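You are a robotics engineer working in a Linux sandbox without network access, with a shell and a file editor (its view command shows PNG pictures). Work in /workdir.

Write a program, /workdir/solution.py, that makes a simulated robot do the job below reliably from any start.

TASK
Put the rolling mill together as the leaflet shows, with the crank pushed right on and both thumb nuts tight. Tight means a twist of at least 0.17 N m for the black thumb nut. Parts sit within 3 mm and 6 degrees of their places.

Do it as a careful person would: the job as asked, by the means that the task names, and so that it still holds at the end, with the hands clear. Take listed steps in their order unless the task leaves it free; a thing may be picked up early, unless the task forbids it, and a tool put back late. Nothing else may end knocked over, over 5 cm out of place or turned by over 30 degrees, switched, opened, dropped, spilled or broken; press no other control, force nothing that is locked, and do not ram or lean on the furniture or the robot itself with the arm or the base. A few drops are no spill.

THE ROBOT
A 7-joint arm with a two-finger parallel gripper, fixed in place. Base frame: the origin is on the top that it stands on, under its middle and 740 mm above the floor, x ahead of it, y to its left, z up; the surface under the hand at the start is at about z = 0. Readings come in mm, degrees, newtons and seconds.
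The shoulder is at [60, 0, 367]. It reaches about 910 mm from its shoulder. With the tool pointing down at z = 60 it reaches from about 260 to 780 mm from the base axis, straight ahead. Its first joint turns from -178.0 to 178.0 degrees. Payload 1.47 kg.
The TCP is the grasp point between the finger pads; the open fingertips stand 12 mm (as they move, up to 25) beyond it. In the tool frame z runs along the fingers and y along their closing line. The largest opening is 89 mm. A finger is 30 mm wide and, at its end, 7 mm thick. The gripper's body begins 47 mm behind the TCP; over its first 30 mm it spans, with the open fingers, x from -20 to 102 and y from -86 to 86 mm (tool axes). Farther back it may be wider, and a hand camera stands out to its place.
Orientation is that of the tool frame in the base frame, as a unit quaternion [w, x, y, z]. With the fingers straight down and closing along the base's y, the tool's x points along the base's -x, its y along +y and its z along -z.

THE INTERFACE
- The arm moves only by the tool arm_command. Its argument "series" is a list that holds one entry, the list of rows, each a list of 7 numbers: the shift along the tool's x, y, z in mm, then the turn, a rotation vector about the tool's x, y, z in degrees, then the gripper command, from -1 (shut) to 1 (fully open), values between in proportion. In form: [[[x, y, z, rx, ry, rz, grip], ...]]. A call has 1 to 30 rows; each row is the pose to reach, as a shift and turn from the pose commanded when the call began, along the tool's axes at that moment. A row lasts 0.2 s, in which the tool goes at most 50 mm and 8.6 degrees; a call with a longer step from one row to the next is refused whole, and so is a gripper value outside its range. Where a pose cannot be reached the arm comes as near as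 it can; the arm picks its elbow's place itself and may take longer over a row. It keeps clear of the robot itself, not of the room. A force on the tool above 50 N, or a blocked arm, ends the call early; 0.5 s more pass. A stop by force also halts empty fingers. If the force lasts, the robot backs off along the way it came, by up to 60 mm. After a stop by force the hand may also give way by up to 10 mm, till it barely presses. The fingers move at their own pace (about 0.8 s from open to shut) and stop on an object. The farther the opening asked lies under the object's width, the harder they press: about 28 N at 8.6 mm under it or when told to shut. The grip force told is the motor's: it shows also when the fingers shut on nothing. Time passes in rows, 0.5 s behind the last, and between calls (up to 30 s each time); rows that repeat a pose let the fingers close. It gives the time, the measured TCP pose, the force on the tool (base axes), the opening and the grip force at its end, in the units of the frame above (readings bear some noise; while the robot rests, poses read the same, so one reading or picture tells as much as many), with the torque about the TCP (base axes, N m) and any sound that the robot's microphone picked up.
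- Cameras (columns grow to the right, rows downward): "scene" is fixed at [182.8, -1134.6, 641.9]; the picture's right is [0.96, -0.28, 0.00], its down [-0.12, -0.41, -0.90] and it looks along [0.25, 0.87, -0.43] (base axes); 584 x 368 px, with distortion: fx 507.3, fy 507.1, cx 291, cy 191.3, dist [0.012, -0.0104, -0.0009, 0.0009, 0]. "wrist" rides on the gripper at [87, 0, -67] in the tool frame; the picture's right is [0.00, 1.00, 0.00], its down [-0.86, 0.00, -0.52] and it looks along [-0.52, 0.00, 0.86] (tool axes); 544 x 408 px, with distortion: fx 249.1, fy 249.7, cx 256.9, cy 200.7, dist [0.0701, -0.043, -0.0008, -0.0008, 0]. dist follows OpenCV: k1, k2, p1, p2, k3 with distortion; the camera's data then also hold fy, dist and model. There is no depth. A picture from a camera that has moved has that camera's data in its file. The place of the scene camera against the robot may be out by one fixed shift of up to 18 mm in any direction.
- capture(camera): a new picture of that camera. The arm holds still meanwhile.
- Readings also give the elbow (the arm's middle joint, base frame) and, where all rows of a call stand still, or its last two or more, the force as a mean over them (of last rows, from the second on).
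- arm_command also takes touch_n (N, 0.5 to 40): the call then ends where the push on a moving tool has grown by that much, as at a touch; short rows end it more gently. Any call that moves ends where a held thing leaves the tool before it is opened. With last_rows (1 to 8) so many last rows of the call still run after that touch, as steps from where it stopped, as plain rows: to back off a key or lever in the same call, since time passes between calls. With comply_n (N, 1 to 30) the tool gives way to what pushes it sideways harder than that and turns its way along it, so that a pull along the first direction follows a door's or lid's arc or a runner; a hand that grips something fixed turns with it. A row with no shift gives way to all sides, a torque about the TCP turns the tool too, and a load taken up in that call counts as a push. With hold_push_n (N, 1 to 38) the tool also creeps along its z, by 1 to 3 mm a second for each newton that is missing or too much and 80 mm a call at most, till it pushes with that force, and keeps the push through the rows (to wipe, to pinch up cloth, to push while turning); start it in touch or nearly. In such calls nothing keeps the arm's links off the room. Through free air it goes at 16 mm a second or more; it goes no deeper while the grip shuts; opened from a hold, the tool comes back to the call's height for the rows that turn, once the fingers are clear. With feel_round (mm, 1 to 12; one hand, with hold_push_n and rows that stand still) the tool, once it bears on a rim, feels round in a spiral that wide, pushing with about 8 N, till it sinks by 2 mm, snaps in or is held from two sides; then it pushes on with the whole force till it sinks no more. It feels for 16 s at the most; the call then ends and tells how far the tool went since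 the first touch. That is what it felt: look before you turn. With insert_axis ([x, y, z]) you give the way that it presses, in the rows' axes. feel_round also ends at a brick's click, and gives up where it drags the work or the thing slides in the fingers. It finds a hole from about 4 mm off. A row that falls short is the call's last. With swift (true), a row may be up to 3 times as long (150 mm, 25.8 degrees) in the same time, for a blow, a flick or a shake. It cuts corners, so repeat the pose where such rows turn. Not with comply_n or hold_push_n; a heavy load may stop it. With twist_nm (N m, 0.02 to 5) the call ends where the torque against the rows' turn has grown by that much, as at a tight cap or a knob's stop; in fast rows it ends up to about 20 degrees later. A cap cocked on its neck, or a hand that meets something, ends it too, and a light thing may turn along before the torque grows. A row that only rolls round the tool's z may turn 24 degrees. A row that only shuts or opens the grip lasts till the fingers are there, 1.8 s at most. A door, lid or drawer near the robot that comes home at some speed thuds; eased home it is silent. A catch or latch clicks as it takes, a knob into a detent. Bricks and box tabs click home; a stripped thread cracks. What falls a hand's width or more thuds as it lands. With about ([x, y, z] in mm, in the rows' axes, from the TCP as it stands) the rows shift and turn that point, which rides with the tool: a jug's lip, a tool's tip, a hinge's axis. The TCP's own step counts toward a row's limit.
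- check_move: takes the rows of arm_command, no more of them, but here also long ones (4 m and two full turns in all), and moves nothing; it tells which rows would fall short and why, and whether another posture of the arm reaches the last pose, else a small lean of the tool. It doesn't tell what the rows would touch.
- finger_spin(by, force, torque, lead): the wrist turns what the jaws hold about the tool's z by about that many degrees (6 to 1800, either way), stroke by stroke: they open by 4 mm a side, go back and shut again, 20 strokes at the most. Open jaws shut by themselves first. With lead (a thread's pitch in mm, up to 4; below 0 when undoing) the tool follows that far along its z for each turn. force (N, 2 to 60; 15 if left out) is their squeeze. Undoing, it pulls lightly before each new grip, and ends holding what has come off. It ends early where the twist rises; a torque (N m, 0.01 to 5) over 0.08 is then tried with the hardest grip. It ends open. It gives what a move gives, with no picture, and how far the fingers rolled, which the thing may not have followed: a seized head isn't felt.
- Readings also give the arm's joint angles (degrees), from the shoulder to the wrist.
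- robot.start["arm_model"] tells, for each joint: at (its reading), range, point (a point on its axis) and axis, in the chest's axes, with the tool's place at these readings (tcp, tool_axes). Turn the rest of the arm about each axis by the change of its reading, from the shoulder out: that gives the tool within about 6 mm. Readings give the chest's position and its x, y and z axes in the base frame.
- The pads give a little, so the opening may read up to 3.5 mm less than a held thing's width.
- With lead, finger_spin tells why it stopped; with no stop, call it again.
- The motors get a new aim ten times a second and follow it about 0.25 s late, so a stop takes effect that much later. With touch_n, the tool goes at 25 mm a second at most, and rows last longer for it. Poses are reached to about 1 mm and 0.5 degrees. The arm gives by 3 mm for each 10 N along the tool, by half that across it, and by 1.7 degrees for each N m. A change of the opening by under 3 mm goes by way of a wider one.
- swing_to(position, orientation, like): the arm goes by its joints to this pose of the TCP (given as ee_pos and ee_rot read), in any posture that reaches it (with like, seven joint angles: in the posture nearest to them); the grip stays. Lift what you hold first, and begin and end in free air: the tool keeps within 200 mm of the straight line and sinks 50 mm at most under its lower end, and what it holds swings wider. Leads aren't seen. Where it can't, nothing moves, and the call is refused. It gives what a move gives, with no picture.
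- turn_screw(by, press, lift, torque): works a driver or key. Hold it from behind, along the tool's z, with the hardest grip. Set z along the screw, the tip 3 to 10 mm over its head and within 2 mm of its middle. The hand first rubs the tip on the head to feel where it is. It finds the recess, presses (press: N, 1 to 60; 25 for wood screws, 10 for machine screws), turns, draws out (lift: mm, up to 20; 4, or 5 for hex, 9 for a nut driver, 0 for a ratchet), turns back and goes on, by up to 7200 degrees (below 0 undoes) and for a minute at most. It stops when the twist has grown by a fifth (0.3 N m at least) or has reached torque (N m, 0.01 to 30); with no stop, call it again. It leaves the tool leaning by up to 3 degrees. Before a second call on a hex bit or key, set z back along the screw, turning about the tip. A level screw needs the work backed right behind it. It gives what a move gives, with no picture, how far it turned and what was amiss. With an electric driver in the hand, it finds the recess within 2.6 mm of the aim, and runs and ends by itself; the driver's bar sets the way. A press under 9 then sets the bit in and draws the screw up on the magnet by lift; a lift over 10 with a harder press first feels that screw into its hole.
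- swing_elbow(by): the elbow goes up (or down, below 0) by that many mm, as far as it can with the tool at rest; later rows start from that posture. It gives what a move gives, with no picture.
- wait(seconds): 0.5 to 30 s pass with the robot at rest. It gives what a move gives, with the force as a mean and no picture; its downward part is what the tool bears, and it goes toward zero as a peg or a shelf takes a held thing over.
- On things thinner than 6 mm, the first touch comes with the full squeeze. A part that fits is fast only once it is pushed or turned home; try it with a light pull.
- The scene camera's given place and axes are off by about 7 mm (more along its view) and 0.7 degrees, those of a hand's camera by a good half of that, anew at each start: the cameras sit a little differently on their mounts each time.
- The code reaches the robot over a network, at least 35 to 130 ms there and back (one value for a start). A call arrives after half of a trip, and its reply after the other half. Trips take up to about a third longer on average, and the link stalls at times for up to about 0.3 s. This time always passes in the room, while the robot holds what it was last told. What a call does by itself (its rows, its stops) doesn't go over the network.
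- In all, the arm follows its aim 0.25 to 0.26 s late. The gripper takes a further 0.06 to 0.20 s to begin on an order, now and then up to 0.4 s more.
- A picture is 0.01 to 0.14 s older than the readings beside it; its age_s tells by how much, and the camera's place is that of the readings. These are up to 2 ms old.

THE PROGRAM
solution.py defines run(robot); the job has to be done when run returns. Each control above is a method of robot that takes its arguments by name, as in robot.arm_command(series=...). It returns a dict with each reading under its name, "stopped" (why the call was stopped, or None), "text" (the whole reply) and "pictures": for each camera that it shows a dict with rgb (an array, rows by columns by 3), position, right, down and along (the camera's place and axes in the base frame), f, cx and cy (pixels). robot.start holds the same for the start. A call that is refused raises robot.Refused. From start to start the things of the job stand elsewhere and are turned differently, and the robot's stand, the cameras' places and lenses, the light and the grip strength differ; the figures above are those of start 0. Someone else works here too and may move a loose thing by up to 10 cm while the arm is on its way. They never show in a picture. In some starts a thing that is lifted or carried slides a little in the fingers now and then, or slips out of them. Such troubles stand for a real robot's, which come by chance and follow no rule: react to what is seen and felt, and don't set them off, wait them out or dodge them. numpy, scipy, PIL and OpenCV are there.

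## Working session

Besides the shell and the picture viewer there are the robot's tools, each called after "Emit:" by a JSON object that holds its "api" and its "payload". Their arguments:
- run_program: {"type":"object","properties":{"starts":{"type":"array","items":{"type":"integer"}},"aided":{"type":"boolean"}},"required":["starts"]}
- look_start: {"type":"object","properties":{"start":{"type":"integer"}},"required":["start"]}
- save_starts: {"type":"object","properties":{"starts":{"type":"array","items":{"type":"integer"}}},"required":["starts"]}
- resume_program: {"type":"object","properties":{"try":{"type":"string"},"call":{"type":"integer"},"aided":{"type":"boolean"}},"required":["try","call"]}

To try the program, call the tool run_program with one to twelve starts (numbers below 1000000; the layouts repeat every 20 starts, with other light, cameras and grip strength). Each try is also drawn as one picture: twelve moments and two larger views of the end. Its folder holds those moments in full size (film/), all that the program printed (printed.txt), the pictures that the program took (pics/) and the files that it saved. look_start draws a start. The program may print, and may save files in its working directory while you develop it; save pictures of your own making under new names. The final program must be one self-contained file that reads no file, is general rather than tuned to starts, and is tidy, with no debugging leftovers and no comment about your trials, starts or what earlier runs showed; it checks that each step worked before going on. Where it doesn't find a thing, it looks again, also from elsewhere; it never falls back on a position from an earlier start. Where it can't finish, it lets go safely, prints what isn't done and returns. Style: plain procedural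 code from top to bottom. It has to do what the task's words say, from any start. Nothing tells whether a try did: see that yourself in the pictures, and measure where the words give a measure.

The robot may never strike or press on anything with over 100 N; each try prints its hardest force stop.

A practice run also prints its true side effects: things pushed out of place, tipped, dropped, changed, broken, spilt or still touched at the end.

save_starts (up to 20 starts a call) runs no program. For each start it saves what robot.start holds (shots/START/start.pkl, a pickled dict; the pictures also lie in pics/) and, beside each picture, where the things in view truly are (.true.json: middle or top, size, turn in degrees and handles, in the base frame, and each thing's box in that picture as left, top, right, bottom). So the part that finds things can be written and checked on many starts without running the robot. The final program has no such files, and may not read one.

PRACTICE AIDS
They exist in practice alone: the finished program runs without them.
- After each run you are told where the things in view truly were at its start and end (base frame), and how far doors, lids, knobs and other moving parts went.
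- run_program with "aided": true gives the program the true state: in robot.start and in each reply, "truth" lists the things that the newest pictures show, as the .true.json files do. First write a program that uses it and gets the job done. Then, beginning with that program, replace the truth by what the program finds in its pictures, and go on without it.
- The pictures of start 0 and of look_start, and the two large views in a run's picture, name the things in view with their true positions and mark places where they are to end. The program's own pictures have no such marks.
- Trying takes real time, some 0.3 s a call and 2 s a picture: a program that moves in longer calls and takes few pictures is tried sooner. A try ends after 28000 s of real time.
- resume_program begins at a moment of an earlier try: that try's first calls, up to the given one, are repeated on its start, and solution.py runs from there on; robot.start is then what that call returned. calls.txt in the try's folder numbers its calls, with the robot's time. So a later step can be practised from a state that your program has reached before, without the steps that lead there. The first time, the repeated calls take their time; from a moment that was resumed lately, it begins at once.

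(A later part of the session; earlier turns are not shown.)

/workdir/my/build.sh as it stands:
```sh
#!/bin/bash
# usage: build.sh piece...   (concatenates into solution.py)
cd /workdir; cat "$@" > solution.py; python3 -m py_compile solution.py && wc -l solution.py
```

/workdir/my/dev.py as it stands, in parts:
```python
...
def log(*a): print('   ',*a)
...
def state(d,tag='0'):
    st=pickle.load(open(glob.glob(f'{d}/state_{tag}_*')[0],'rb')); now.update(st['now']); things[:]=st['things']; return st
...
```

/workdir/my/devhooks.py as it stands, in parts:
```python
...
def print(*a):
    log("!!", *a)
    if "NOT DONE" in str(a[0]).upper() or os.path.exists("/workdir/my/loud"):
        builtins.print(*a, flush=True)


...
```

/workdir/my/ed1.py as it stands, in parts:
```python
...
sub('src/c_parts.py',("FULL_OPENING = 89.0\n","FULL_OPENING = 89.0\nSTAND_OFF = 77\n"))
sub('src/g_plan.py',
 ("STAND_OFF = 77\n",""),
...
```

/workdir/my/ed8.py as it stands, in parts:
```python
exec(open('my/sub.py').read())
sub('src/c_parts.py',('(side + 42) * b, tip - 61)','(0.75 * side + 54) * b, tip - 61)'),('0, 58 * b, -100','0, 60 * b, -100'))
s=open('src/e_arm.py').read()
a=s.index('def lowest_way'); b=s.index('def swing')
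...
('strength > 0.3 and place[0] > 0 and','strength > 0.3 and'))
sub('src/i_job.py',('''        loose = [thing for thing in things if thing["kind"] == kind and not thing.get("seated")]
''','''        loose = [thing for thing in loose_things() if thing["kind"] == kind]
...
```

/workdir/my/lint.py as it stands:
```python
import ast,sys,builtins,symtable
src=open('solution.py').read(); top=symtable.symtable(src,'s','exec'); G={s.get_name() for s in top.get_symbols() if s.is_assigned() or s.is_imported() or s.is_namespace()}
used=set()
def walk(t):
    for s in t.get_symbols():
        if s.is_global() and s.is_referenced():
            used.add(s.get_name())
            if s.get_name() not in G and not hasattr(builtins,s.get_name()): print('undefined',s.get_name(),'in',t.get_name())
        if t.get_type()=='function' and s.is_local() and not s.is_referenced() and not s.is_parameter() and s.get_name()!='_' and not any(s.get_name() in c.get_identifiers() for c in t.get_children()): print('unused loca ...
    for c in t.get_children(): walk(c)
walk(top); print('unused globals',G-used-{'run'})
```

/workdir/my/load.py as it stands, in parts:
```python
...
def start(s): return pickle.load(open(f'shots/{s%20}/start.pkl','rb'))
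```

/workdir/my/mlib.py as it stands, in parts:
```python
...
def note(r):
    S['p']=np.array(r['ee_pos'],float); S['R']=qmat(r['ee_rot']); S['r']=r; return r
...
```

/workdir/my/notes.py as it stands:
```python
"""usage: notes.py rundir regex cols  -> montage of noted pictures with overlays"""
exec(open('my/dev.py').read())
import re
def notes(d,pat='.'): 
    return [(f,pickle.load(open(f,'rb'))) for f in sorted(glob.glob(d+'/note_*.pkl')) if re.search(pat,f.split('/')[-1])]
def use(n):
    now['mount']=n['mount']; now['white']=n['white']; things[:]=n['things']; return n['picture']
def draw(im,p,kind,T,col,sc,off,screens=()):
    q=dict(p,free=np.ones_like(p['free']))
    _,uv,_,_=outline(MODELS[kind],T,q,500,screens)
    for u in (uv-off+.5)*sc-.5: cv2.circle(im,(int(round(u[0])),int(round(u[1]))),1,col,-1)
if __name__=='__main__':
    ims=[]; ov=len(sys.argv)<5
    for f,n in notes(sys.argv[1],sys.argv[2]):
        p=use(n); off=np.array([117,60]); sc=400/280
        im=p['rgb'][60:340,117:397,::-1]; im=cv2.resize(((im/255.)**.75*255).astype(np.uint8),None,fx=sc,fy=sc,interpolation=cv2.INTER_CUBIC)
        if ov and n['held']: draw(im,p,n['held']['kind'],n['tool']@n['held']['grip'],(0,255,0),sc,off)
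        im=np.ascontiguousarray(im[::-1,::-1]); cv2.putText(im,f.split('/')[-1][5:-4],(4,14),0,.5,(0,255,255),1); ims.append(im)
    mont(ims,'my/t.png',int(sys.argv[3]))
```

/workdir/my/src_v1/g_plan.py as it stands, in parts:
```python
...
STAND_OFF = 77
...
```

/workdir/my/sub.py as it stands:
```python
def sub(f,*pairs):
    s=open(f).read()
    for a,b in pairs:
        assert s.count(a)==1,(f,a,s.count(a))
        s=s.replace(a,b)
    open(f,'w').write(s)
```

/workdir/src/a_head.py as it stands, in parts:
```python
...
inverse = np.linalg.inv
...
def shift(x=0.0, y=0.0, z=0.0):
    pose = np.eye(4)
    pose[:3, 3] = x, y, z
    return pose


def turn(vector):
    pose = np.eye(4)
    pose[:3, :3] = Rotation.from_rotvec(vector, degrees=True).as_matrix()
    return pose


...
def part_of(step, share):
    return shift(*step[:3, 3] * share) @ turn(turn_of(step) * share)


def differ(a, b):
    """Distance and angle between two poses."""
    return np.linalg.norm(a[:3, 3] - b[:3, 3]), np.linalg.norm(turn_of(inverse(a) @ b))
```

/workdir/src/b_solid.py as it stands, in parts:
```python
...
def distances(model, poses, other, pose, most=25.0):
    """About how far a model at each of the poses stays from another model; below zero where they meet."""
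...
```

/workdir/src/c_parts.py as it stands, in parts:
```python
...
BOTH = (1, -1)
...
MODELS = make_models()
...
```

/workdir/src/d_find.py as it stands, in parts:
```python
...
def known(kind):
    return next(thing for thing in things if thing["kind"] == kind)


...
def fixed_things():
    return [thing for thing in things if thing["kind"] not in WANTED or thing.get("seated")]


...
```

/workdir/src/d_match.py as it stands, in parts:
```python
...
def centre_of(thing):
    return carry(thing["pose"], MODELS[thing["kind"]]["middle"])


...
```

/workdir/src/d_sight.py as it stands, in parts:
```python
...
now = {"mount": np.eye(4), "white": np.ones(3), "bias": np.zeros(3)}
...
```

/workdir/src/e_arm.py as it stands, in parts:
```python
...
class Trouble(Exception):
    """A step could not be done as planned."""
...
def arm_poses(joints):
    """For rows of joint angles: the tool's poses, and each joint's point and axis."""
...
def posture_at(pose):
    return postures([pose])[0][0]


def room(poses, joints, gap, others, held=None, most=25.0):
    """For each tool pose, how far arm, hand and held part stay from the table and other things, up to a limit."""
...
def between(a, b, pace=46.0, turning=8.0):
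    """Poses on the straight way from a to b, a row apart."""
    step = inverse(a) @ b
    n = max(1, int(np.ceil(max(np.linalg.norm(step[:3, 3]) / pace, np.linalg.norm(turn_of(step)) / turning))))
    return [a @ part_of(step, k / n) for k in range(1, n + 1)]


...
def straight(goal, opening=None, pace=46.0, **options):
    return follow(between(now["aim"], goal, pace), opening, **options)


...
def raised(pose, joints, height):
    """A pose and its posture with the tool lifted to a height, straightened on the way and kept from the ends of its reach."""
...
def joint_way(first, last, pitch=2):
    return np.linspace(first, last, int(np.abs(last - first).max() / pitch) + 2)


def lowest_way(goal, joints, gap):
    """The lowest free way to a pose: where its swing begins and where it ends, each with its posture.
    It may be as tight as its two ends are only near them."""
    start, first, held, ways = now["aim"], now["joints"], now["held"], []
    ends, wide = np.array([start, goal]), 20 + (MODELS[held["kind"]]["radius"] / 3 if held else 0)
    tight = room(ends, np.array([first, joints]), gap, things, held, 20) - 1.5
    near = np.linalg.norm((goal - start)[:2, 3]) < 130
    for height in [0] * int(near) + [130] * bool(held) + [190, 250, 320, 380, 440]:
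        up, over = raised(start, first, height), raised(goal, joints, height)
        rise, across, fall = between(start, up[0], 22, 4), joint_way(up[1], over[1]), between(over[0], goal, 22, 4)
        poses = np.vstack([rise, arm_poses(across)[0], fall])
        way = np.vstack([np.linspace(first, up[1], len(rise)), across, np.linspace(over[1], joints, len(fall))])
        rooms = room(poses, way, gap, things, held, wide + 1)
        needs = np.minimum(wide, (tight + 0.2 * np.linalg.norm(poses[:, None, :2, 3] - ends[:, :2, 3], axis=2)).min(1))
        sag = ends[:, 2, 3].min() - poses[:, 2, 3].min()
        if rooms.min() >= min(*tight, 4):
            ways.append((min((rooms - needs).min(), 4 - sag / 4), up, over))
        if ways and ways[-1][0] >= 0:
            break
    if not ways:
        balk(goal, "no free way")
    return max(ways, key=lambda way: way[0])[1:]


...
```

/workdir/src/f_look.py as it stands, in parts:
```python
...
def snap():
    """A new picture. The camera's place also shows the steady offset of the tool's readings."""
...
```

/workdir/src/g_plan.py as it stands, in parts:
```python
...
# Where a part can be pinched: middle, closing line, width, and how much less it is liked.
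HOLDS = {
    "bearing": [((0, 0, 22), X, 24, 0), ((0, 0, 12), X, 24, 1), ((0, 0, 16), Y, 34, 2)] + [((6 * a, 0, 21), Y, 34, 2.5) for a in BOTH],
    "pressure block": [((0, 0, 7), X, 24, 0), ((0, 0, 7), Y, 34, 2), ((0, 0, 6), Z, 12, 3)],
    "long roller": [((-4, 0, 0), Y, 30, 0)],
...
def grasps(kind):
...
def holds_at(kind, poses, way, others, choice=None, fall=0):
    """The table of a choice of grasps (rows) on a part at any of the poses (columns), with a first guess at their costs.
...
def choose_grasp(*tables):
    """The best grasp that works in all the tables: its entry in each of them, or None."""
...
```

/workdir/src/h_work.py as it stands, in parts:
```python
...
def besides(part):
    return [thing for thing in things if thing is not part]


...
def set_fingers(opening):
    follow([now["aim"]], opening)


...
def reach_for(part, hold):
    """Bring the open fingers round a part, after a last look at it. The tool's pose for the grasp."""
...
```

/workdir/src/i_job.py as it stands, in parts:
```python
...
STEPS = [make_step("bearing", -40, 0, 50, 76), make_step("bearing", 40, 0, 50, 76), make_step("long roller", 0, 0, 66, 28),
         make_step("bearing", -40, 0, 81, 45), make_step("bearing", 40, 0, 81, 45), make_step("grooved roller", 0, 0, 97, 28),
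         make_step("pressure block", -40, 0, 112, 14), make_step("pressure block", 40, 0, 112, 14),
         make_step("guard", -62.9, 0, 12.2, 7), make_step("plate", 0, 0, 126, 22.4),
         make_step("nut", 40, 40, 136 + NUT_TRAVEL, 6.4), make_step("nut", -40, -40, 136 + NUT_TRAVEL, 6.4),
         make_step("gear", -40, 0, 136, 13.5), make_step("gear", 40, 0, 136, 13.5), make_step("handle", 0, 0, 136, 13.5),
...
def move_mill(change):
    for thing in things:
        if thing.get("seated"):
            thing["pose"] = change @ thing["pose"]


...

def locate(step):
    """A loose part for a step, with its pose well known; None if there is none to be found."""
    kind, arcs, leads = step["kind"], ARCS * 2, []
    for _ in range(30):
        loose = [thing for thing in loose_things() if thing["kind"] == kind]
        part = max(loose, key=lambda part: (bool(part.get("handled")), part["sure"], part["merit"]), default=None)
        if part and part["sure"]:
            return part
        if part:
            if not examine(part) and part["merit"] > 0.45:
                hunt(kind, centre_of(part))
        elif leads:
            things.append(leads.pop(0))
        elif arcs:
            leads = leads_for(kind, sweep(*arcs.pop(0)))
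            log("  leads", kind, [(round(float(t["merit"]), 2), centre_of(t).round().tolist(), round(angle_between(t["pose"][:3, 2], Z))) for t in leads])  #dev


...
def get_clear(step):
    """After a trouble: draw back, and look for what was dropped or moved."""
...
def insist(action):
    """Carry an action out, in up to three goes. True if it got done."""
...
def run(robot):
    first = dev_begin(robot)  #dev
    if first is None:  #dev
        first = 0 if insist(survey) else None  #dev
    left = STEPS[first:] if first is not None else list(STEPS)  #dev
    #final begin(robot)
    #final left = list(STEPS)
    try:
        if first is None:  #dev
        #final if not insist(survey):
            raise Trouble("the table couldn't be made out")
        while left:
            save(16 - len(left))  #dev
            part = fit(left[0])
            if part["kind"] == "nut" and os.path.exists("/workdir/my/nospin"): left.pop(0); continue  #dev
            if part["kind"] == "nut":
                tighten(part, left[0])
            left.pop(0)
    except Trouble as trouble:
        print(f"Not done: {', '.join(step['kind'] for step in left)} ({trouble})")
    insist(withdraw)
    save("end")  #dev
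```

```bash
cd /workdir && cat src/d_find.py; sed -n 1,200p src/a_head.py
```

```text
# ----------------------------------------------------------------- finding

WANTED = {"plate": 1, "guard": 1, "gear": 2, "handle": 1, "long roller": 1, "grooved roller": 1, "crank": 1,
          "bearing": 4, "pressure block": 2, "nut": 2}
BERTHS = {"roller tray": [(kind, shift(0, y, 28) @ turn(Z * yaw)) for kind in ("long roller", "grooved roller") for y in (34, 99) for yaw in (0, 180)],
          "gear tray": [("gear", shift(x, -40, 16)) for x in (-85, 0)]}
doubts = []


def known(kind):
    return next(thing for thing in things if thing["kind"] == kind)


def lacking(kind):
    return sum(thing["kind"] == kind for thing in things) < WANTED[kind]


def merit_of(thing):
    return thing["merit"]


def inside(thing, points):
    return depth_in(MODELS[thing["kind"]]["solids"], carry(inverse(thing["pose"]), points))


def fixed_things():
    return [thing for thing in things if thing["kind"] not in WANTED or thing.get("seated")]


def loose_things():
    return [thing for thing in things if thing["kind"] in WANTED and not thing.get("seated")]


def floors_for(kind, place):
    """The heights at which a part may rest near a place: on the table, a tray or the mill."""
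    heights, margin = {0, 8, 12} if "roller" in kind else {0, 8}, 40 if kind == "plate" else 15
    for thing in fixed_things():
        here = carry(inverse(thing["pose"]), place)[:2]
        heights |= {round(thing["pose"][2, 3] + solid["high"][2]) for solid in MODELS[thing["kind"]]["solids"]
                    if np.all((here > solid["low"][:2] - margin) & (here < solid["high"][:2] + margin))}
    return np.array(sorted(heights))


def find_frame(pictures):
    grid, votes = vote(pictures, (400, 100), 640, 70, 8)
    blue = ndimage.uniform_filter(votes[..., PAINTS.index("blue")] ** 2, 11)
    place = grid[np.unravel_index(blue.argmax(), blue.shape)]
    views = best_views(pictures, place, 5)
    if blue.max() > 0.3 and views:
        pose = search("frame", place, views, [np.eye(4)], np.zeros(1), 28, 4)[0][1]
        return refine("frame", pose, views, ON_TABLE, (5, 3, 2, 1.5))


def plain_oblongs(pictures, length, width, count):
    """Poses of the best plain-coloured oblongs of that size on the table, clear of what is known."""
    grid, votes = vote(pictures, centre_of(known("frame")), 600, 12, 8)
    plain = votes[..., 0] * (np.maximum(np.abs(grid[..., 0]) - 170, np.abs(grid[..., 1] - 45) - 205) > 0)
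    for thing in things:
        plain *= inside(thing, grid) < -10
    offsets = np.stack(np.meshgrid(*[np.arange(-280, 281, 8)] * 2, indexing="ij"), -1)
    yaws, merits = np.arange(0, 180, 3), []
    for yaw in yaws:
        out = (np.abs(offsets @ turn(Z * yaw)[:2, :2]) - (length / 2, width / 2)).max(-1)
        core, border = out < 0, (out >= 0) & (out < 30)
        merits.append(cv2.filter2D(plain, -1, core / core.sum() - 0.5 * border / border.sum(), borderType=cv2.BORDER_CONSTANT))
    merits = np.array(merits)
    for _ in range(count):
        k, i, j = np.unravel_index(merits.argmax(), merits.shape)
        yield shift(*grid[i, j, :2]) @ turn(Z * yaws[k])
        merits[:, np.linalg.norm(grid - grid[i, j], axis=2) < 0.8 * width] = -1


def find_easel(pictures):
    def best(starts):
        poses = [refine("leaflet", start, pictures, ON_TABLE, (10, 7, 4, 2, 1.5)) for start in starts]
        return max((dict(kind="easel", pose=pose, merit=agreement("leaflet", pose, pictures)) for pose in poses), key=merit_of)

    easel = best(place @ turn(Z * yaw) @ shift(y=-95) for place in plain_oblongs(pictures, 420, 190, 2) for yaw in (0, 180))
    return best(easel["pose"] @ shift(x, y) for x in range(-120, 121, 20) for y in (-12, 0, 12))


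def fit_tray(kind, place, pictures, offsets):
    views = best_views(pictures, place[:3, 3], 5, things)
    starts = [place @ shift(x, y) @ turn(Z * yaw) for x in offsets for y in offsets for yaw in (0, 90, 180, 270)]
    poses = [refine(kind, start, views, ON_TABLE, (8, 5, 3, 1.5)) for start in starts]
    return max((dict(kind=kind, pose=pose, merit=agreement(kind, pose, views, things)) for pose in poses), key=merit_of)


def find_trays(pictures, places):
    """Which tray lies at which of two places, and how it is turned."""
    for offsets in ([0], range(-50, 51, 25)):
        pairs = [[fit_tray(kind, place, pictures, offsets) for kind, place in zip(BERTHS, order)] for order in (places, places[::-1])]
        trays = max(pairs, key=lambda pair: sum(map(merit_of, pair)))
        if min(map(merit_of, trays)) > 0.45:
            break
    return trays


def paint_spots(pictures, middle, reach, screens):
    """For each paint, the places where the pictures agree on a patch of it, the clearest first."""
    layers = [vote(pictures, middle, reach, height, 4, screens) for height in (12, 28, 50, 100, 142)]
    spots, grid = {}, layers[0][0]
    in_reach = (grid[..., 0] > 0) & (np.linalg.norm((grid - now["shoulder"])[..., :2], axis=2) < 910)
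    for k, paint in enumerate(PAINTS[1:], 1):
        width = {"blue": 7, "yellow": 2.5}.get(paint, 1.3)
        strength = np.array([ndimage.gaussian_filter(votes[..., k] ** 2, width) for _, votes in layers])
        strength -= 1.5 * ndimage.grey_opening(strength.max(0), int(4 * width + 10))
        best = strength.max(0)
        peaks = np.argwhere((best == ndimage.maximum_filter(best, int(4 * width + 3))) & (best > 0.05))
        spots[paint] = [(best[i, j], layers[strength[:, i, j].argmax()][0][i, j])
                        for i, j in sorted(peaks.tolist(), key=lambda peak: -best[tuple(peak)]) if in_reach[i, j]]
    return spots


def paint_share(kind, pose, pictures, screens):
    model = MODELS[kind]
    points, values = carry(pose, model["core"]), [[0]]
    for picture in pictures:
        pixels = project(picture, points)
        seen = in_view(picture, pixels) & ~screened(points, eye_of(picture), screens)
        values.append(sample(paints(picture), pixels, cv2.INTER_NEAREST)[seen, PAINTS.index(model["paint"])] / 255)
    return np.concatenate(values).mean()


def sunk(thing):
    """How deep a thing would stick in the table or a tray."""
    corners = carry(thing["pose"], MODELS[thing["kind"]]["corners"])
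    floors = [8 * (inside(tray, corners * (1, 1, 0) + 4 * Z) > 2) for tray in things if "tray" in tray["kind"]]
    return max((floor - corners[:, 2]).max() for floor in [0, *floors])


def alike(a, b):
    """Whether two guesses are much the same."""
    return a["kind"] == b["kind"] and np.linalg.norm(centre_of(a) - centre_of(b)) < 15 and abs(a["pose"][2, 2] - b["pose"][2, 2]) < 0.5


def mistrust(thing):
    return min(0.24, 0.08 * sum(alike(thing, doubted) for doubted in doubts)) + 0.03 * max(0, sunk(thing) - 3)


def judge(kind, pose, pictures, screens):
    """A thing refined from a first guess, with how well the pictures bear it out."""
    pose = refine(kind, pose, pictures, screens=screens)
    edges, paint = agreement(kind, pose, pictures, screens), paint_share(kind, pose, pictures, screens)
    if kind == "long roller":
        edges *= min(1, 0.5 + 2 * agreement("long shaft", pose, pictures, screens))
    thing = dict(kind=kind, pose=pose, merit=edges * min(1, 0.4 + 1.5 * paint), views=pictures, sure=False)
    thing.update(edges=edges, paint=paint)  #dev
    thing["merit"] -= mistrust(thing)
    return thing


FLIPS = [turn(180 * axis) for axis in (X, Y, Z)]
NUDGES = [turn(6 * a * axis) @ shift(*3 * a * np.roll(axis, 1)) for axis in (X, Y, Z) for a in BOTH]


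def settle(guess, rivals, screens):
    """Of a guess, its rivals, its look-alikes and the poses near them, the one that explains most of the pictures."""
    kind, views, pose = guess["kind"], guess["views"], guess["pose"]
    middle = shift(*MODELS[kind]["middle"])

    def changed(change):
        return refine(kind, pose @ middle @ change @ inverse(middle), views, spreads=(4, 2.5, 1.5, 1), screens=screens)

    def worth(pose):
        return proof(kind, pose, views, screens, 0.35 + mistrust(dict(kind=kind, pose=pose)))

    pose = max([pose, *rivals, *map(changed, NUDGES)], key=worth)
    if kind not in ("pressure block", "gear"):
        pose = max([pose, *map(changed, FLIPS)], key=worth)
    pose = max([pose, *map(changed, NUDGES)], key=worth)
    if kind == "guard" and pose[2, 0] < -0.9:
        pose = max([pose, changed(FLIPS[0])], key=lambda pose: worth(pose) + 0.3 * yellow_within(kind, pose, views))
    return judge(kind, pose, views, screens)


def overlap(thing, others):
    points = carry(thing["pose"], MODELS[thing["kind"]]["skin"])
    near = [o for o in others if np.linalg.norm(centre_of(o) - centre_of(thing)) < MODELS[o["kind"]]["radius"] + MODELS[thing["kind"]]["radius"]]
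    deep = 6.5 if thing["kind"] == "crank" else 4.5
    return any(max(inside(o, points).max(), inside(thing, carry(o["pose"], MODELS[o["kind"]]["skin"])).max()) > deep
               or np.linalg.norm(centre_of(o) - centre_of(thing)) < 15 for o in near)


def leanings(kind):
    """The ways a part may lie, also with one side up on a tray's edge."""
    model, rests = MODELS[kind], []
    for rest in model["rests"]:
        upright = abs(rest[2, 2]) > 0.999
        sides = range(0, max(1, model["period"]) if upright else 360, 60 if upright else 90)
        rests += [rest] + [turn(carry(turn(Z * side), X * 18)) @ rest for side in sides if model["radius"] < 45]
    return rests


def find_parts(pictures, wanted, middle, reach, closely=0, hints=()):
    """Look round a place for parts of the wanted kinds, besides the known things; the likeliest come first.
    Closely is the number of patches to try in all ways of leaning, in place of a quick look at many."""
    screens = [t for t in fixed_things() if "tray" not in t["kind"]]
    spots, guesses = paint_spots(pictures, middle, reach, screens), []
    for kind in wanted:
        model = MODELS[kind]
        taken = screens + [t for t in things if t["kind"] in WANTED]
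        free = [place for _, place in spots[model["paint"]] if all(inside(t, place) < (0 if closely else -4) for t in taken)]
        free = sorted(free[:2 * closely], key=lambda place: np.linalg.norm(place - middle))[:closely] or free[:{"dark": 16, "bronze": 9}.get(model["paint"], 4)]
        starts = [*hints] + [tray["pose"] @ berth for tray in things for k, berth in BERTHS.get(tray["kind"], ()) if k == kind]
        for place in free:
            views = best_views(pictures, place, 4, screens)
            rests, pitch = (leanings(kind), 2.25) if closely else (model["rests"], 3)
            found = views and search(kind, place, views, rests, floors_for(kind, place), 9 if model["radius"] < 30 else 18, pitch)
            guesses += [judge(kind, pose, pictures if closely else views, screens) for score, pose in found[:6 if closely else 2] if score > 0.1]
        for pose in starts:
            views = pictures if closely else best_views(pictures, centre_of(dict(kind=kind, pose=pose)), 4, screens)
            guesses.append(judge(kind, pose, views, screens))
    chosen = []
    for guess in sorted(guesses, key=merit_of, reverse=True):
        if guess["merit"] > 0.25 and not overlap(guess, things + chosen):
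            rivals = [other["pose"] for other in guesses
                      if other["kind"] == guess["kind"] and other["merit"] > guess["merit"] - 0.2 and overlap(other, [guess])]
            often = sum(other["kind"] == guess["kind"] for other in chosen) > WANTED[guess["kind"]]
            settled = guess if often else settle(guess, rivals, screens)
            chosen.append(guess if overlap(settled, things + chosen) else settled)
    return sorted(chosen, key=merit_of, reverse=True)


def leads_for(kind, pictures):
    """Where a missing part may lie: its likeliest fits, and the clearest patches of its paint that nothing explains."""
    solid, middle = [t for t in things if "tray" not in t["kind"]], centre_of(known("frame"))
    leads = find_parts(pictures, [kind], middle, 620)[:2]
    for strength, place in paint_spots(pictures, middle, 620, solid)[MODELS[kind]["paint"]]:
        tried = [t for t in doubts if t["kind"] == kind and t["merit"] < 0.45]
        fresh = all(np.linalg.norm(centre_of(t) - place) > 50 for t in leads + tried) and all(inside(t, place) < -12 for t in solid)
        if strength > 0.3 and place[2] < 60 and fresh:
            leads.append(dict(kind=kind, pose=shift(*place - MODELS[kind]["middle"]), merit=min(0.44, 0.6 * strength), sure=False))
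    return sorted(leads, key=merit_of, reverse=True)[:4]
"""Put the rolling mill together as its leaflet shows.

Lengths are in mm and angles in degrees. A pose is a 4x4 matrix. Every part is
a small model of convex solids; its pose is measured by laying the model's
edges over pictures of the hand camera.
"""
import functools
import itertools

import cv2
import numpy as np
from scipy import ndimage
from scipy.spatial import ConvexHull, KDTree
from scipy.spatial.transform import Rotation


# ---------------------------------------------------------------- geometry

X, Y, Z = np.eye(3)
inverse = np.linalg.inv


def unit(v):
    v = np.asarray(v, float)
    return v / (np.linalg.norm(v, axis=-1, keepdims=True) + 1e-12)


def shift(x=0.0, y=0.0, z=0.0):
    pose = np.eye(4)
    pose[:3, 3] = x, y, z
    return pose


def turn(vector):
    pose = np.eye(4)
    pose[:3, :3] = Rotation.from_rotvec(vector, degrees=True).as_matrix()
    return pose


def carry(pose, points):
    return np.asarray(points, float) @ pose[:3, :3].T + pose[:3, 3]


def turn_of(pose):
    return Rotation.from_matrix(pose[:3, :3]).as_rotvec(degrees=True)


def yaw_of(pose):
    return np.degrees(np.arctan2(pose[1, 0], pose[0, 0]))


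def angle_between(a, b):
    return np.degrees(np.arccos(np.clip(unit(a) @ unit(b), -1, 1)))


def part_of(step, share):
    return shift(*step[:3, 3] * share) @ turn(turn_of(step) * share)


def differ(a, b):
    """Distance and angle between two poses."""
    return np.linalg.norm(a[:3, 3] - b[:3, 3]), np.linalg.norm(turn_of(inverse(a) @ b))
```

```bash
cd /workdir && export OMP_NUM_THREADS=1 OPENBLAS_NUM_THREADS=1 && cat > my/ed9.py <<'E'
exec(open('my/sub.py').read())
sub('src/g_plan.py',('''HOLDS = {
''','''HOLDS = {
    "frame": [((40 * a, 32 * b, z), X, 16, z / 60) for a in BOTH for b in BOTH for z in (85, 110)],
'''))
sub('src/i_job.py',('''def locate(step):''','''def clearance(kind, poses, others):
    return np.min([distances(MODELS[kind], np.array(poses), MODELS[t["kind"]], t["pose"]) for t in others], 0)


def crank_fits(pose, margin):
    """Whether the crank could be put on a mill that stood in a pose."""
    step, fixtures = STEPS[-1], [thing for thing in fixed_things() if thing["kind"] != "frame"]
    mill = [dict(kind="frame", pose=pose)] + [dict(kind=other["kind"], pose=pose @ other["place"]) for other in STEPS[:-1]]
    seat, way = pose @ step["place"], [pose[:3, :3] @ shifted for shifted in step["way"]]
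    return clearance("crank", [shift(*shifted) @ seat for shifted in way], fixtures).min() > margin and choose_grasp(
        holds_at("crank", [seat], way, fixtures + mill))


def plan_room():
    """A grasp on the bare frame, at its place and at a place close by where the crank has room; or None."""
    frame, middle = known("frame"), shift(*centre_of(known("frame")))
    moves = [turn(Z * heading) @ shift(far) @ turn(Z * (yaw - heading))
             for far in (25, 42) for yaw in (0, 12, -12, 24, -24) for heading in range(0, 360, 20)]
    tight = min(5, clearance("frame", [frame["pose"]], besides(frame))[0] - 1)
    for margin, move in itertools.product((18, 6), moves):
        way = [middle @ part_of(move, share) @ inverse(middle) @ frame["pose"] for share in (0.1, 0.3, 0.6, 1)]
        if np.all(clearance("frame", way, besides(frame)) > (tight, tight, tight, 8)) and crank_fits(way[-1], margin):
            holds = choose_grasp(*[holds_at("frame", [pose], [], besides(frame)) for pose in (frame["pose"], way[-1])])
            if holds:
                return holds


def make_room():
    """Slide the bare frame a little way off if the crank could not be put on where it stands."""
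    frame = known("frame")
    for _ in range(3):
        get_clear(STEPS[0])
        if crank_fits(frame["pose"], 0):
            return
        holds = plan_room()
        if not holds:
            break
        reach_for(frame, holds[0])
        set_fingers(0)
        log("  frame grasp", now["gap"], now["force"], np.round(differ(holds[0]["pose"], holds[1]["pose"])), now["robot"].calls)  #dev
        if abs(now["gap"] - holds[0]["width"]) < 4:
            straight(holds[1]["pose"] @ inverse(holds[1]["grip"]), pace=3, touch_n=25)
            move_mill(now["tool"] @ holds[0]["grip"] @ inverse(frame["pose"]))
        log("  frame slid", now["gap"], now["force"], now["stopped"])  #dev
        note("slid", snap())  #dev
        now["retreat"] = [now["aim"] @ shift(z=-back) for back in (10, 22, 40, STAND_OFF)]
        set_fingers(holds[0]["opening"])
    raise Trouble("there is no room for the crank")


def locate(step):'''),
('''            raise Trouble("the table couldn't be made out")
''','''            raise Trouble("the table couldn't be made out")
        if first == 0:  #dev
            insist(make_room)  #dev
        #final insist(make_room)
'''))
E
python3 my/ed9.py; cat > my/y4.py <<'E'
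exec(open('my/dev.py').read())
import time
state('runs/029_start74','0')
for t in things: print(t['kind'],centre_of(t).round(),round(t.get('merit',0),2),t.get('sure'))
t0=time.time(); print(len(grasps('frame')['tools']),time.time()-t0)
h=plan_room(); print(time.time()-t0)
F=known('frame')['pose']
print((inverse(F)@h[1]['pose']).round(2)); print(inverse(h[0]['grip']).round(2),h[0]['cost'],h[0]['opening'])
print(crank_fits(h[1]['pose'],0)[0]['cost'])
E
python3 my/y4.py
```

```text
stand [  0.  45. 350.] 0 None
frame [253. 395.  74.] 0 True
easel [ 74. 370. 135.] 0.5 None
roller tray [317. 108.  15.] 0.61 None
gear tray [325. 655.  40.] 0.56 None
plate [247. 587.  28.] 0.79 True
nut [460. 667.  15.] 0.78 True
pressure block [453. 470.   6.] 0.78 True
nut [488. 541.   7.] 0.77 True
pressure block [384. 300.   6.] 0.71 True
guard [375. 127.  62.] 0.67 True
gear [365. 570.  21.] 0.64 True
bearing [501. 106.  16.] 0.63 True
gear [365. 654.  21.] 0.61 True
bearing [432. 395.  16.] 0.59 True
long roller [217. 120.  24.] 0.55 True
grooved roller [283. 103.  25.] 0.52 True
bearing [321. 249.  21.] 0.64 False
crank [681. 316.  41.] 0.52 False
bearing [433. -60.  13.] 0.42 False
2938 2.382727861404419
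7.805894136428833
[[  0.91  -0.41   0.   -39.03]
 [  0.41   0.91   0.    24.31]
 [  0.     0.     1.     0.  ]
 [  0.     0.     0.     1.  ]]
[[ -0.    -1.    -0.    40.  ]
 [ -1.    -0.    -0.   -32.  ]
 [ -0.    -0.    -1.    98.99]
 [  0.     0.     0.     1.  ]] 1.470889906000582 34.0
5.66229278670157
```

```bash
cd /workdir && grep -c "slipped" runs/02[5-9]_start*/log.txt | tr '\n' ' '; echo; for d in runs/02[689]_start*; do grep -A3 "slipped" $d/log.txt | grep -v "^--" | cut -c1-130 | awk -v d=${d#runs/} '/slipped/{k=$2" "$3; getline; print d, k, $0}'; done
```

```text
runs/025_start20/log.txt:0 runs/025_start25/log.txt:0 runs/025_start30/log.txt:3 runs/025_start36/log.txt:1 runs/025_start38/log.txt:1 runs/025_start39/log.txt:0 runs/026_start40/log.txt:3 runs/026_start41/log.txt:0 runs/026_start42/log.txt:2 runs/026_start44/log.txt:0 runs/026_start46/log.txt:0 runs/026_start47/log.txt:1 runs/028_start48/log.txt:0 runs/028_start49/log.txt:1 runs/028_start52/log.txt:0 runs/028_start53/log.txt:0 runs/028_start54/log.txt:3 runs/028_start55/log.txt:2 runs/028_start60/log.txt:4 runs/029_start43/log.txt:1 runs/029_start45/log.txt:0 runs/029_start50/log.txt:3 runs/029_start51/log.txt:4 runs/029_start58/log.txt:1 runs/029_start69/log.txt:3 runs/029_start72/log.txt:0 runs/029_start74/log.txt:2 
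026_start40 long roller:   look 6 long roller [237. -63.  25.] [('', 0.65, [242.0, -50.0, 28.0], 17), ('', 0.35, [231.0, -61.0, 28.0], 1)]
026_start40 bearing: it   look 6 bearing [ 267. -352.   25.] [('', 0.69, [259.0, -338.0, 16.0], 1)]
026_start40 guard: it   look 6 guard [ 339. -188.   25.] [('', 0.74, [534.0, -109.0, 14.0], 83), ('', 0.36, [520.0, -118.0, 21.0], 88), ('', 0.26, [536.
026_start42 bearing: it   look 6 bearing [571.  67.  25.] [('', 0.72, [586.0, -55.0, 15.0], 1)]
026_start42 pressure block:   look 6 pressure block [675. -14.  25.] [('', 0.72, [678.0, 7.0, 5.0], 1), ('', 0.31, [508.0, 36.0, 116.0], 6)]
026_start47 bearing: it   look 6 bearing [ 356. -453.   25.] [('', 0.73, [356.0, -448.0, 16.0], 0)]
028_start49 plate: it   look 6 plate [679. 216.  25.] [('', 0.72, [781.0, 303.0, 20.0], 155)]
028_start54 bearing: it   look 6 bearing [321. 252.  25.] [('', 0.68, [321.0, 248.0, 20.0], 21)]
028_start54 pressure block:   look 6 pressure block [454. 461.  25.] [('gear', 0.61, [365.0, 569.0, 21.0], 2), ('gear', 0.59, [365.0, 654.0, 21.0], 1), ('', 0
028_start54 guard: it   look 6 guard [400. 283.  25.] [('', 0.76, [316.0, 267.0, 22.0], 90)]
028_start55 bearing: it   look 6 bearing [468. 132.  25.] [('', 0.71, [541.0, -70.0, 12.0], 90), ('', 0.37, [497.0, 46.0, 140.0], 169)]
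028_start55 bearing: it   look 6 bearing [ 233. -278.   25.] [('', 0.77, [236.0, -274.0, 21.0], 20)]
028_start60 guard: it   look 6 guard [ 321. -240.   25.] [('', 0.86, [325.0, -153.0, 30.0], 90), ('', 0.29, [319.0, -154.0, 14.0], 90), ('', 0.28, [329.
028_start60 handle: it   look 6 handle [ 459. -101.   25.] []
028_start60 handle: it   look 6 handle [ 440. -145.   25.] [('', 0.65, [443.0, -70.0, 18.0], 107)]
028_start60 handle: it   look 6 handle [ 430. -143.   25.] [('', 0.74, [455.0, -129.0, 34.0], 0)]
029_start43 pressure block:   look 6 pressure block [ 475. -273.   25.] []
029_start50 pressure block:   look 6 pressure block [441. -21.  25.] [('', 0.68, [437.0, -17.0, 11.0], 89), ('', 0.55, [491.0, 139.0, 103.0], 93), ('nut', 0.3
029_start50 pressure block:   look 6 pressure block [506. -38.  25.] [('', 0.61, [516.0, 42.0, 5.0], 2), ('', 0.21, [462.0, 152.0, 117.0], 7)]
029_start50 crank: it   look 6 crank [ 381. -123.   25.] [('', 0.61, [461.0, -37.0, 8.0], 84), ('', 0.37, [446.0, -58.0, 7.0], 85)]
029_start51 bearing: it   look 6 bearing [517.  43.  25.] [('gear', 0.72, [721.0, 134.0, 20.0], 1), ('', 0.56, [394.0, 87.0, 12.0], 90), ('', 0.28, [379.0
029_start51 guard: it   look 6 guard [432. -17.  25.] [('', 0.83, [368.0, 54.0, 9.0], 90), ('', 0.5, [357.0, 44.0, 40.0], 91)]
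029_start51 guard: it   look 6 guard [ 459. -233.   25.] [('', 0.85, [414.0, -242.0, 17.0], 90), ('', 0.38, [413.0, -233.0, 29.0], 89), ('', 0.3, [417.0
029_start51 guard: it   look 6 guard [ 449. -241.   25.] [('', 0.79, [380.0, -216.0, 17.0], 90), ('', 0.41, [388.0, -226.0, 33.0], 88)]
029_start58 long roller:   SWUNG [ -5.  -4.   2. 147. -12.  51. -28.] [-38.   3.   0. 139.   6.  54.  14.] [-22.   3. -16. 139.   7.  54.  14.] None
029_start69 bearing: it   look 6 bearing [ 429. -272.   25.] [('', 0.71, [440.0, -285.0, 15.0], 1), ('', 0.64, [304.0, -322.0, 21.0], 21), ('', 0.27, [469
029_start69 grooved roller:   SWUNG [-28.   0.  -3. 160.   6.  32. 100.] [-51.  -2.   1. 145.  13.  51.  29.] [-37.  -2. -14. 145.  12.  51.  29.] None
029_start69 plate: it   SWUNG [-21.  13. -12. 139. -14.  29. 100.] [-44.   3.   0. 136.   0.  42.  81.] [-30.   3. -14. 136.   1.  41.  81.] None
029_start74 plate: it   look 6 plate [245. 593.  25.] [('', 0.78, [248.0, 584.0, 27.0], 0), ('hand', 0.62, [140.0, 646.0, 26.0], 1)]
029_start74 crank: it   look 6 crank [409. 177.  25.] [('', 0.64, [416.0, 190.0, 36.0], 0), ('', 0.46, [392.0, 179.0, 37.0], 4)]
```

```bash
cd /workdir && export OMP_NUM_THREADS=1 OPENBLAS_NUM_THREADS=1 && cat > my/ed9.py <<'E'
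exec(open('my/sub.py').read())
sub('src/e_arm.py',('''    near = np.linalg.norm((goal - start)[:2, 3]) < 130
    for height in [0] * int(near) + [130] * bool(held) + [190, 250, 320, 380, 440]:
        up, over = raised(start, first, height), raised(goal, joints, height)
''','''    near = np.linalg.norm((goal - start)[:2, 3]) < 130
    slopes = [(low, high) if start[2, 3] < goal[2, 3] else (high, low) for low, high in ((130, 130), (130, 190), (130, 220), (160, 220), (190, 220))]
    for heights in [(0, 0)] * int(near) + slopes * bool(held) + [(height, height) for height in (190, 250, 320, 380, 440)]:
        up, over = raised(start, first, heights[0]), raised(goal, joints, heights[1])
'''))
E
python3 my/ed9.py; cat > my/y5.py <<'E'
exec(open('my/notes.py').read().split("if __name__")[0])
import time
for d in sys.argv[1:]:
    st=state(d,'0'); N=notes(d,'closed|hover|aside'); out=[]
    for (f,a),(g,b) in zip(N,N[1:]):
        if a['tag']=='closed' and b['tag']!='closed':
            use(a); now.update(held=b['held'],gap=b['gap']); start=shift(z=60)@a['tool']
            now.update(aim=start,joints=posture_at(start)); t0=time.time()
            try: up,over=lowest_way(b['tool'],posture_at(b['tool']),round(b['gap']))
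            except Trouble: out.append('X'); continue
            out.append(f"{b['held']['kind'][:3]} {up[0][2,3]:.0f}/{over[0][2,3]:.0f}({time.time()-t0:.1f})")
    print(d,' '.join(out))
E
python3 my/y5.py runs/029_start{69,50,58,72}
```

```text
runs/029_start69 bea 250/250(0.2) bea 250/250(0.2) lon 190/220(0.6) bea 250/250(0.2) bea 130/220(0.1) gro 250/250(0.7) pre 190/220(0.2) pre 190/220(0.3) gua 320/320(0.4) pla 190/220(0.3) pla 250/250(0.5) nut 130/220(0.1) nut 130/220(0.2) gea 130/220(0.2) gea 130/220(0.1) han 250/250(0.6) cra 320/320(0.3)
runs/029_start50 bea 190/220(0.2) bea 320/320(0.4) lon 320/320(0.5) lon 250/250(0.2) bea 190/220(0.4) bea 190/220(0.1) gro 250/250(0.5) pre 130/190(0.2) pre 190/220(0.2) pre 190/220(0.5) gua 320/320(0.1) pla 190/220(0.2) nut 130/220(0.1) nut 130/130(0.0) nut 190/220(0.2) gea 130/220(0.1) gea 130/220(0.2) han 250/250(0.4) cra 93/93(0.0) cra 130/220(0.1) cra 132/226(0.0)
runs/029_start58 bea 250/250(0.2) bea 190/220(0.1) lon 190/220(0.2) bea 250/250(0.2) bea 130/130(0.1) bea 250/250(0.2) gro 190/220(0.2) pre 130/130(0.0) pre 160/220(0.1) pre 92/95(0.0) pre 190/220(0.1) gua 130/190(0.1) gua 190/220(0.5) gua 250/266(0.1) pla 250/250(0.3) nut 190/220(0.1) nut 190/220(0.1) gea 250/250(0.2) gea 130/220(0.1) han 250/250(0.2) cra 160/226(0.1)
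runs/029_start72 bea 250/250(0.3) bea 250/250(0.4) lon 250/250(0.2) bea 250/250(0.2) bea 190/220(0.1) gro 250/250(0.2) pre 160/220(0.1) pre 130/220(0.1) gua 320/320(0.1) pla 190/220(0.2) nut 130/220(0.1) nut 160/220(0.2) gea 190/220(0.2) gea 130/220(0.1) han 250/250(0.3) cra 127/190(0.1) cra 320/320(0.1)
```

```bash
cd /workdir && export OMP_NUM_THREADS=1 OPENBLAS_NUM_THREADS=1 && cat > my/y6.py <<'E'
exec(open('my/notes.py').read().split("if __name__")[0])
d=sys.argv[1]; st=state(d,'0'); N=notes(d,'closed|hover|aside')
for (f,a),(g,b) in list(zip(N,N[1:]))[:12]:
    if a['tag']=='closed' and b['tag']!='closed':
        use(a); held=b['held']; gap=round(b['gap']); start=shift(z=60)@a['tool']; first=posture_at(start); goal=b['tool']; joints=posture_at(goal)
        ends, wide = np.array([start, goal]), 20 + (MODELS[held["kind"]]["radius"] / 3 if held else 0)
        tight = room(ends, np.array([first, joints]), gap, things, held, 20) - 1.5
        print(held['kind'],start[:3,3].round(),goal[:3,3].round(),tight.round(),round(wide),(joints-first).round())
        for hs in ((130,220),(190,220),(250,250)):
            up, over = raised(start, first, hs[0]), raised(goal, joints, hs[1])
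            rise, across, fall = between(start, up[0], 22, 4), joint_way(up[1], over[1]), between(over[0], goal, 22, 4)
            poses = np.vstack([rise, arm_poses(across)[0], fall])
            way = np.vstack([np.linspace(first, up[1], len(rise)), across, np.linspace(over[1], joints, len(fall))])
            rooms = room(poses, way, gap, things, held, wide + 1)
            needs = np.minimum(wide, (tight + 0.2 * np.linalg.norm(poses[:, None, :2, 3] - ends[:, :2, 3], axis=2)).min(1))
            k=(rooms-needs).argmin()
            who=min(things,key=lambda t: room(poses[k:k+1],way[k:k+1],gap,[t],held,40)[0])['kind']
            print('   ',hs,k,len(poses),poses[k,:3,3].round(),rooms[k].round(),needs[k].round(),who,'sag',round(ends[:,2,3].min()-poses[:,2,3].min()))
E
python3 my/y6.py runs/029_start72;python3 my/y6.py runs/029_start69
```

```text
bearing [435. 324.  96.] [255. 389. 198.] [18. 18.] 29 [ 23. -23.   0.  12.   0.  11. 131.]
    (130, 220) 44 70 [322. 377. 191.] 6.0 29.0 frame sag -17
    (190, 220) 42 73 [335. 371. 209.] 24.0 29.0 frame sag -19
    (250, 250) 24 77 [390. 349. 251.] 30.0 29.0 stand sag -22
bearing [200. 295.  99.] [264. 468. 203.] [18. 18.] 29 [   2.   14.    4.  -48.   57.   47. -182.]
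    (130, 220) 38 87 [259. 368. 163.] -3.0 29.0 frame sag -15
    (190, 220) 29 79 [224. 355. 207.] 27.0 29.0 frame sag -18
    (250, 250) 27 82 [219. 344. 261.] 30.0 29.0 stand sag -22
long roller [235. 121. 107.] [259. 423. 199.] [18. 18.] 45 [ 38.  13.  -0. -36. -16.   3.  58.]
    (130, 220) 20 32 [289. 303. 183.] 2.0 43.0 frame sag -11
    (190, 220) 17 31 [296. 270. 214.] 34.0 45.0 frame sag -17
    (250, 250) 14 31 [303. 239. 263.] 46.0 45.0 stand sag -18
bearing [441. 142. 104.] [254. 387. 199.] [18. 18.] 29 [ 43. -10.   0.  -7.   0.  18. 134.]
    (130, 220) 57 72 [306. 353. 202.] 18.0 29.0 frame sag -13
    (190, 220) 57 74 [312. 345. 213.] 28.0 29.0 frame sag -21
    (250, 250) 19 79 [423. 193. 250.] 30.0 29.0 stand sag -21
bearing [493. 215.  99.] [261. 469. 198.] [18. 18.] 29 [ 45. -12.  -1.   0. -16.   5.  74.]
    (130, 220) 30 42 [335. 423. 197.] 23.0 29.0 frame sag -15
    (190, 220) 11 45 [469. 265. 194.] 30.0 29.0 stand sag -18
    (250, 250) 13 45 [467. 269. 250.] 30.0 29.0 stand sag -22
grooved roller [297. 119. 105.] [257. 422. 197.] [18. 18.] 40 [ 42.   8.  -0. -30. -11.   6.  57.]
    (130, 220) 21 33 [307. 321. 187.] 13.0 40.0 frame sag -12
    (190, 220) 21 32 [305. 322. 219.] 37.0 40.0 frame sag -21
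    (250, 250) 15 34 [328. 226. 263.] 41.0 40.0 stand sag -21
bearing [ 441. -285.   95.] [471. 122. 198.] [18. 18.] 29 [ 53. -21.  -0.   9.  -0.  13.  43.]
    (130, 220) 10 32 [ 493. -166.  159.] 7.0 29.0 guard sag -17
    (190, 220) 24 35 [503.   6. 212.] 28.0 29.0 frame sag -19
    (250, 250) 12 39 [ 470. -226.  250.] 30.0 29.0 stand sag -19
bearing [564. -74.  97.] [463.  43. 201.] [18. 18.] 29 [ 14. -30.   0.  21.   1.   9. -16.]
    (130, 220) 10 18 [513.  -1. 189.] 16.0 29.0 frame sag -16
    (190, 220) 11 18 [514.  -4. 211.] 25.0 29.0 frame sag -19
    (250, 250) 11 23 [535. -29. 253.] 30.0 29.0 stand sag -22
long roller [250. -77. 105.] [467.  84. 199.] [18. 18.] 45 [ 37.   8.  -0. -30. -10.   6. 185.]
    (130, 220) 61 96 [408.  -6. 184.] 25.0 40.0 frame sag -13
    (190, 220) 4 96 [289. -94. 190.] 27.0 27.0 stand sag -17
    (250, 250) 39 99 [381. -56. 259.] 46.0 45.0 stand sag -18
bearing [ 301. -328.  101.] [473. 119. 199.] [18. 18.] 29 [ 75. -12.  -1.  -3. -14.  10.  78.]
    (130, 220) 19 43 [ 445. -164.  168.] 14.0 29.0 guard sag -15
    (190, 220) 33 43 [485.   5. 213.] 28.0 29.0 frame sag -18
    (250, 250) 11 46 [ 346. -293.  250.] 30.0 29.0 stand sag -21
bearing [ 217. -252.  100.] [466.  42. 198.] [18. 18.] 29 [ 64.   5.  -1. -32. -27.  36. 117.]
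    (130, 220) 10 60 [ 272. -235.  141.] 30.0 29.0 stand sag -15
    (190, 220) 12 52 [ 270. -234.  197.] 30.0 29.0 stand sag -18
    (250, 250) 14 57 [ 268. -234.  254.] 30.0 29.0 stand sag -21
```

```bash
cd /workdir && export OMP_NUM_THREADS=1 OPENBLAS_NUM_THREADS=1 && cat > my/ed9.py <<'E'
exec(open('my/sub.py').read())
sub('src/e_arm.py',('''    slopes = [(low, high) if start[2, 3] < goal[2, 3] else (high, low) for low, high in ((130, 130), (130, 190), (130, 220), (160, 220), (190, 220))]
''','''    slopes = [pair if start[2, 3] < goal[2, 3] else pair[::-1] for pair in SLOPES]
'''),
('''def lowest_way(goal, joints, gap):''','''SLOPES = [(130, 130), (130, 190), (130, 220), (130, 250), (160, 250), (190, 225), (190, 250)]


def lowest_way(goal, joints, gap):'''))
E
python3 my/ed9.py; python3 my/y5.py runs/029_start{69,72}; my/build.sh $(cat my/pieces) my/devhooks.py; python3 my/lint.py | grep -v "unused local"; rm -rf runs/028_start*/pics runs/028_start*/film
```

```text
runs/029_start69 bea 160/250(0.1) bea 190/250(0.1) lon 160/250(0.4) bea 160/250(0.1) bea 130/220(0.1) gro 190/250(0.4) pre 160/250(0.1) pre 160/250(0.2) gua 320/320(0.3) pla 130/250(0.2) pla 190/250(0.3) nut 130/220(0.1) nut 130/220(0.1) gea 130/220(0.1) gea 130/220(0.1) han 250/250(0.4) cra 130/250(0.1)
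runs/029_start72 bea 190/250(0.2) bea 190/250(0.4) lon 250/250(0.3) bea 130/250(0.1) bea 130/250(0.1) gro 190/250(0.2) pre 130/250(0.1) pre 130/220(0.1) gua 320/320(0.2) pla 160/250(0.2) nut 130/220(0.1) nut 160/250(0.2) gea 160/250(0.2) gea 130/220(0.1) han 190/250(0.3) cra 127/190(0.1) cra 320/320(0.2)
2070 solution.py
unused globals {'time'}
```

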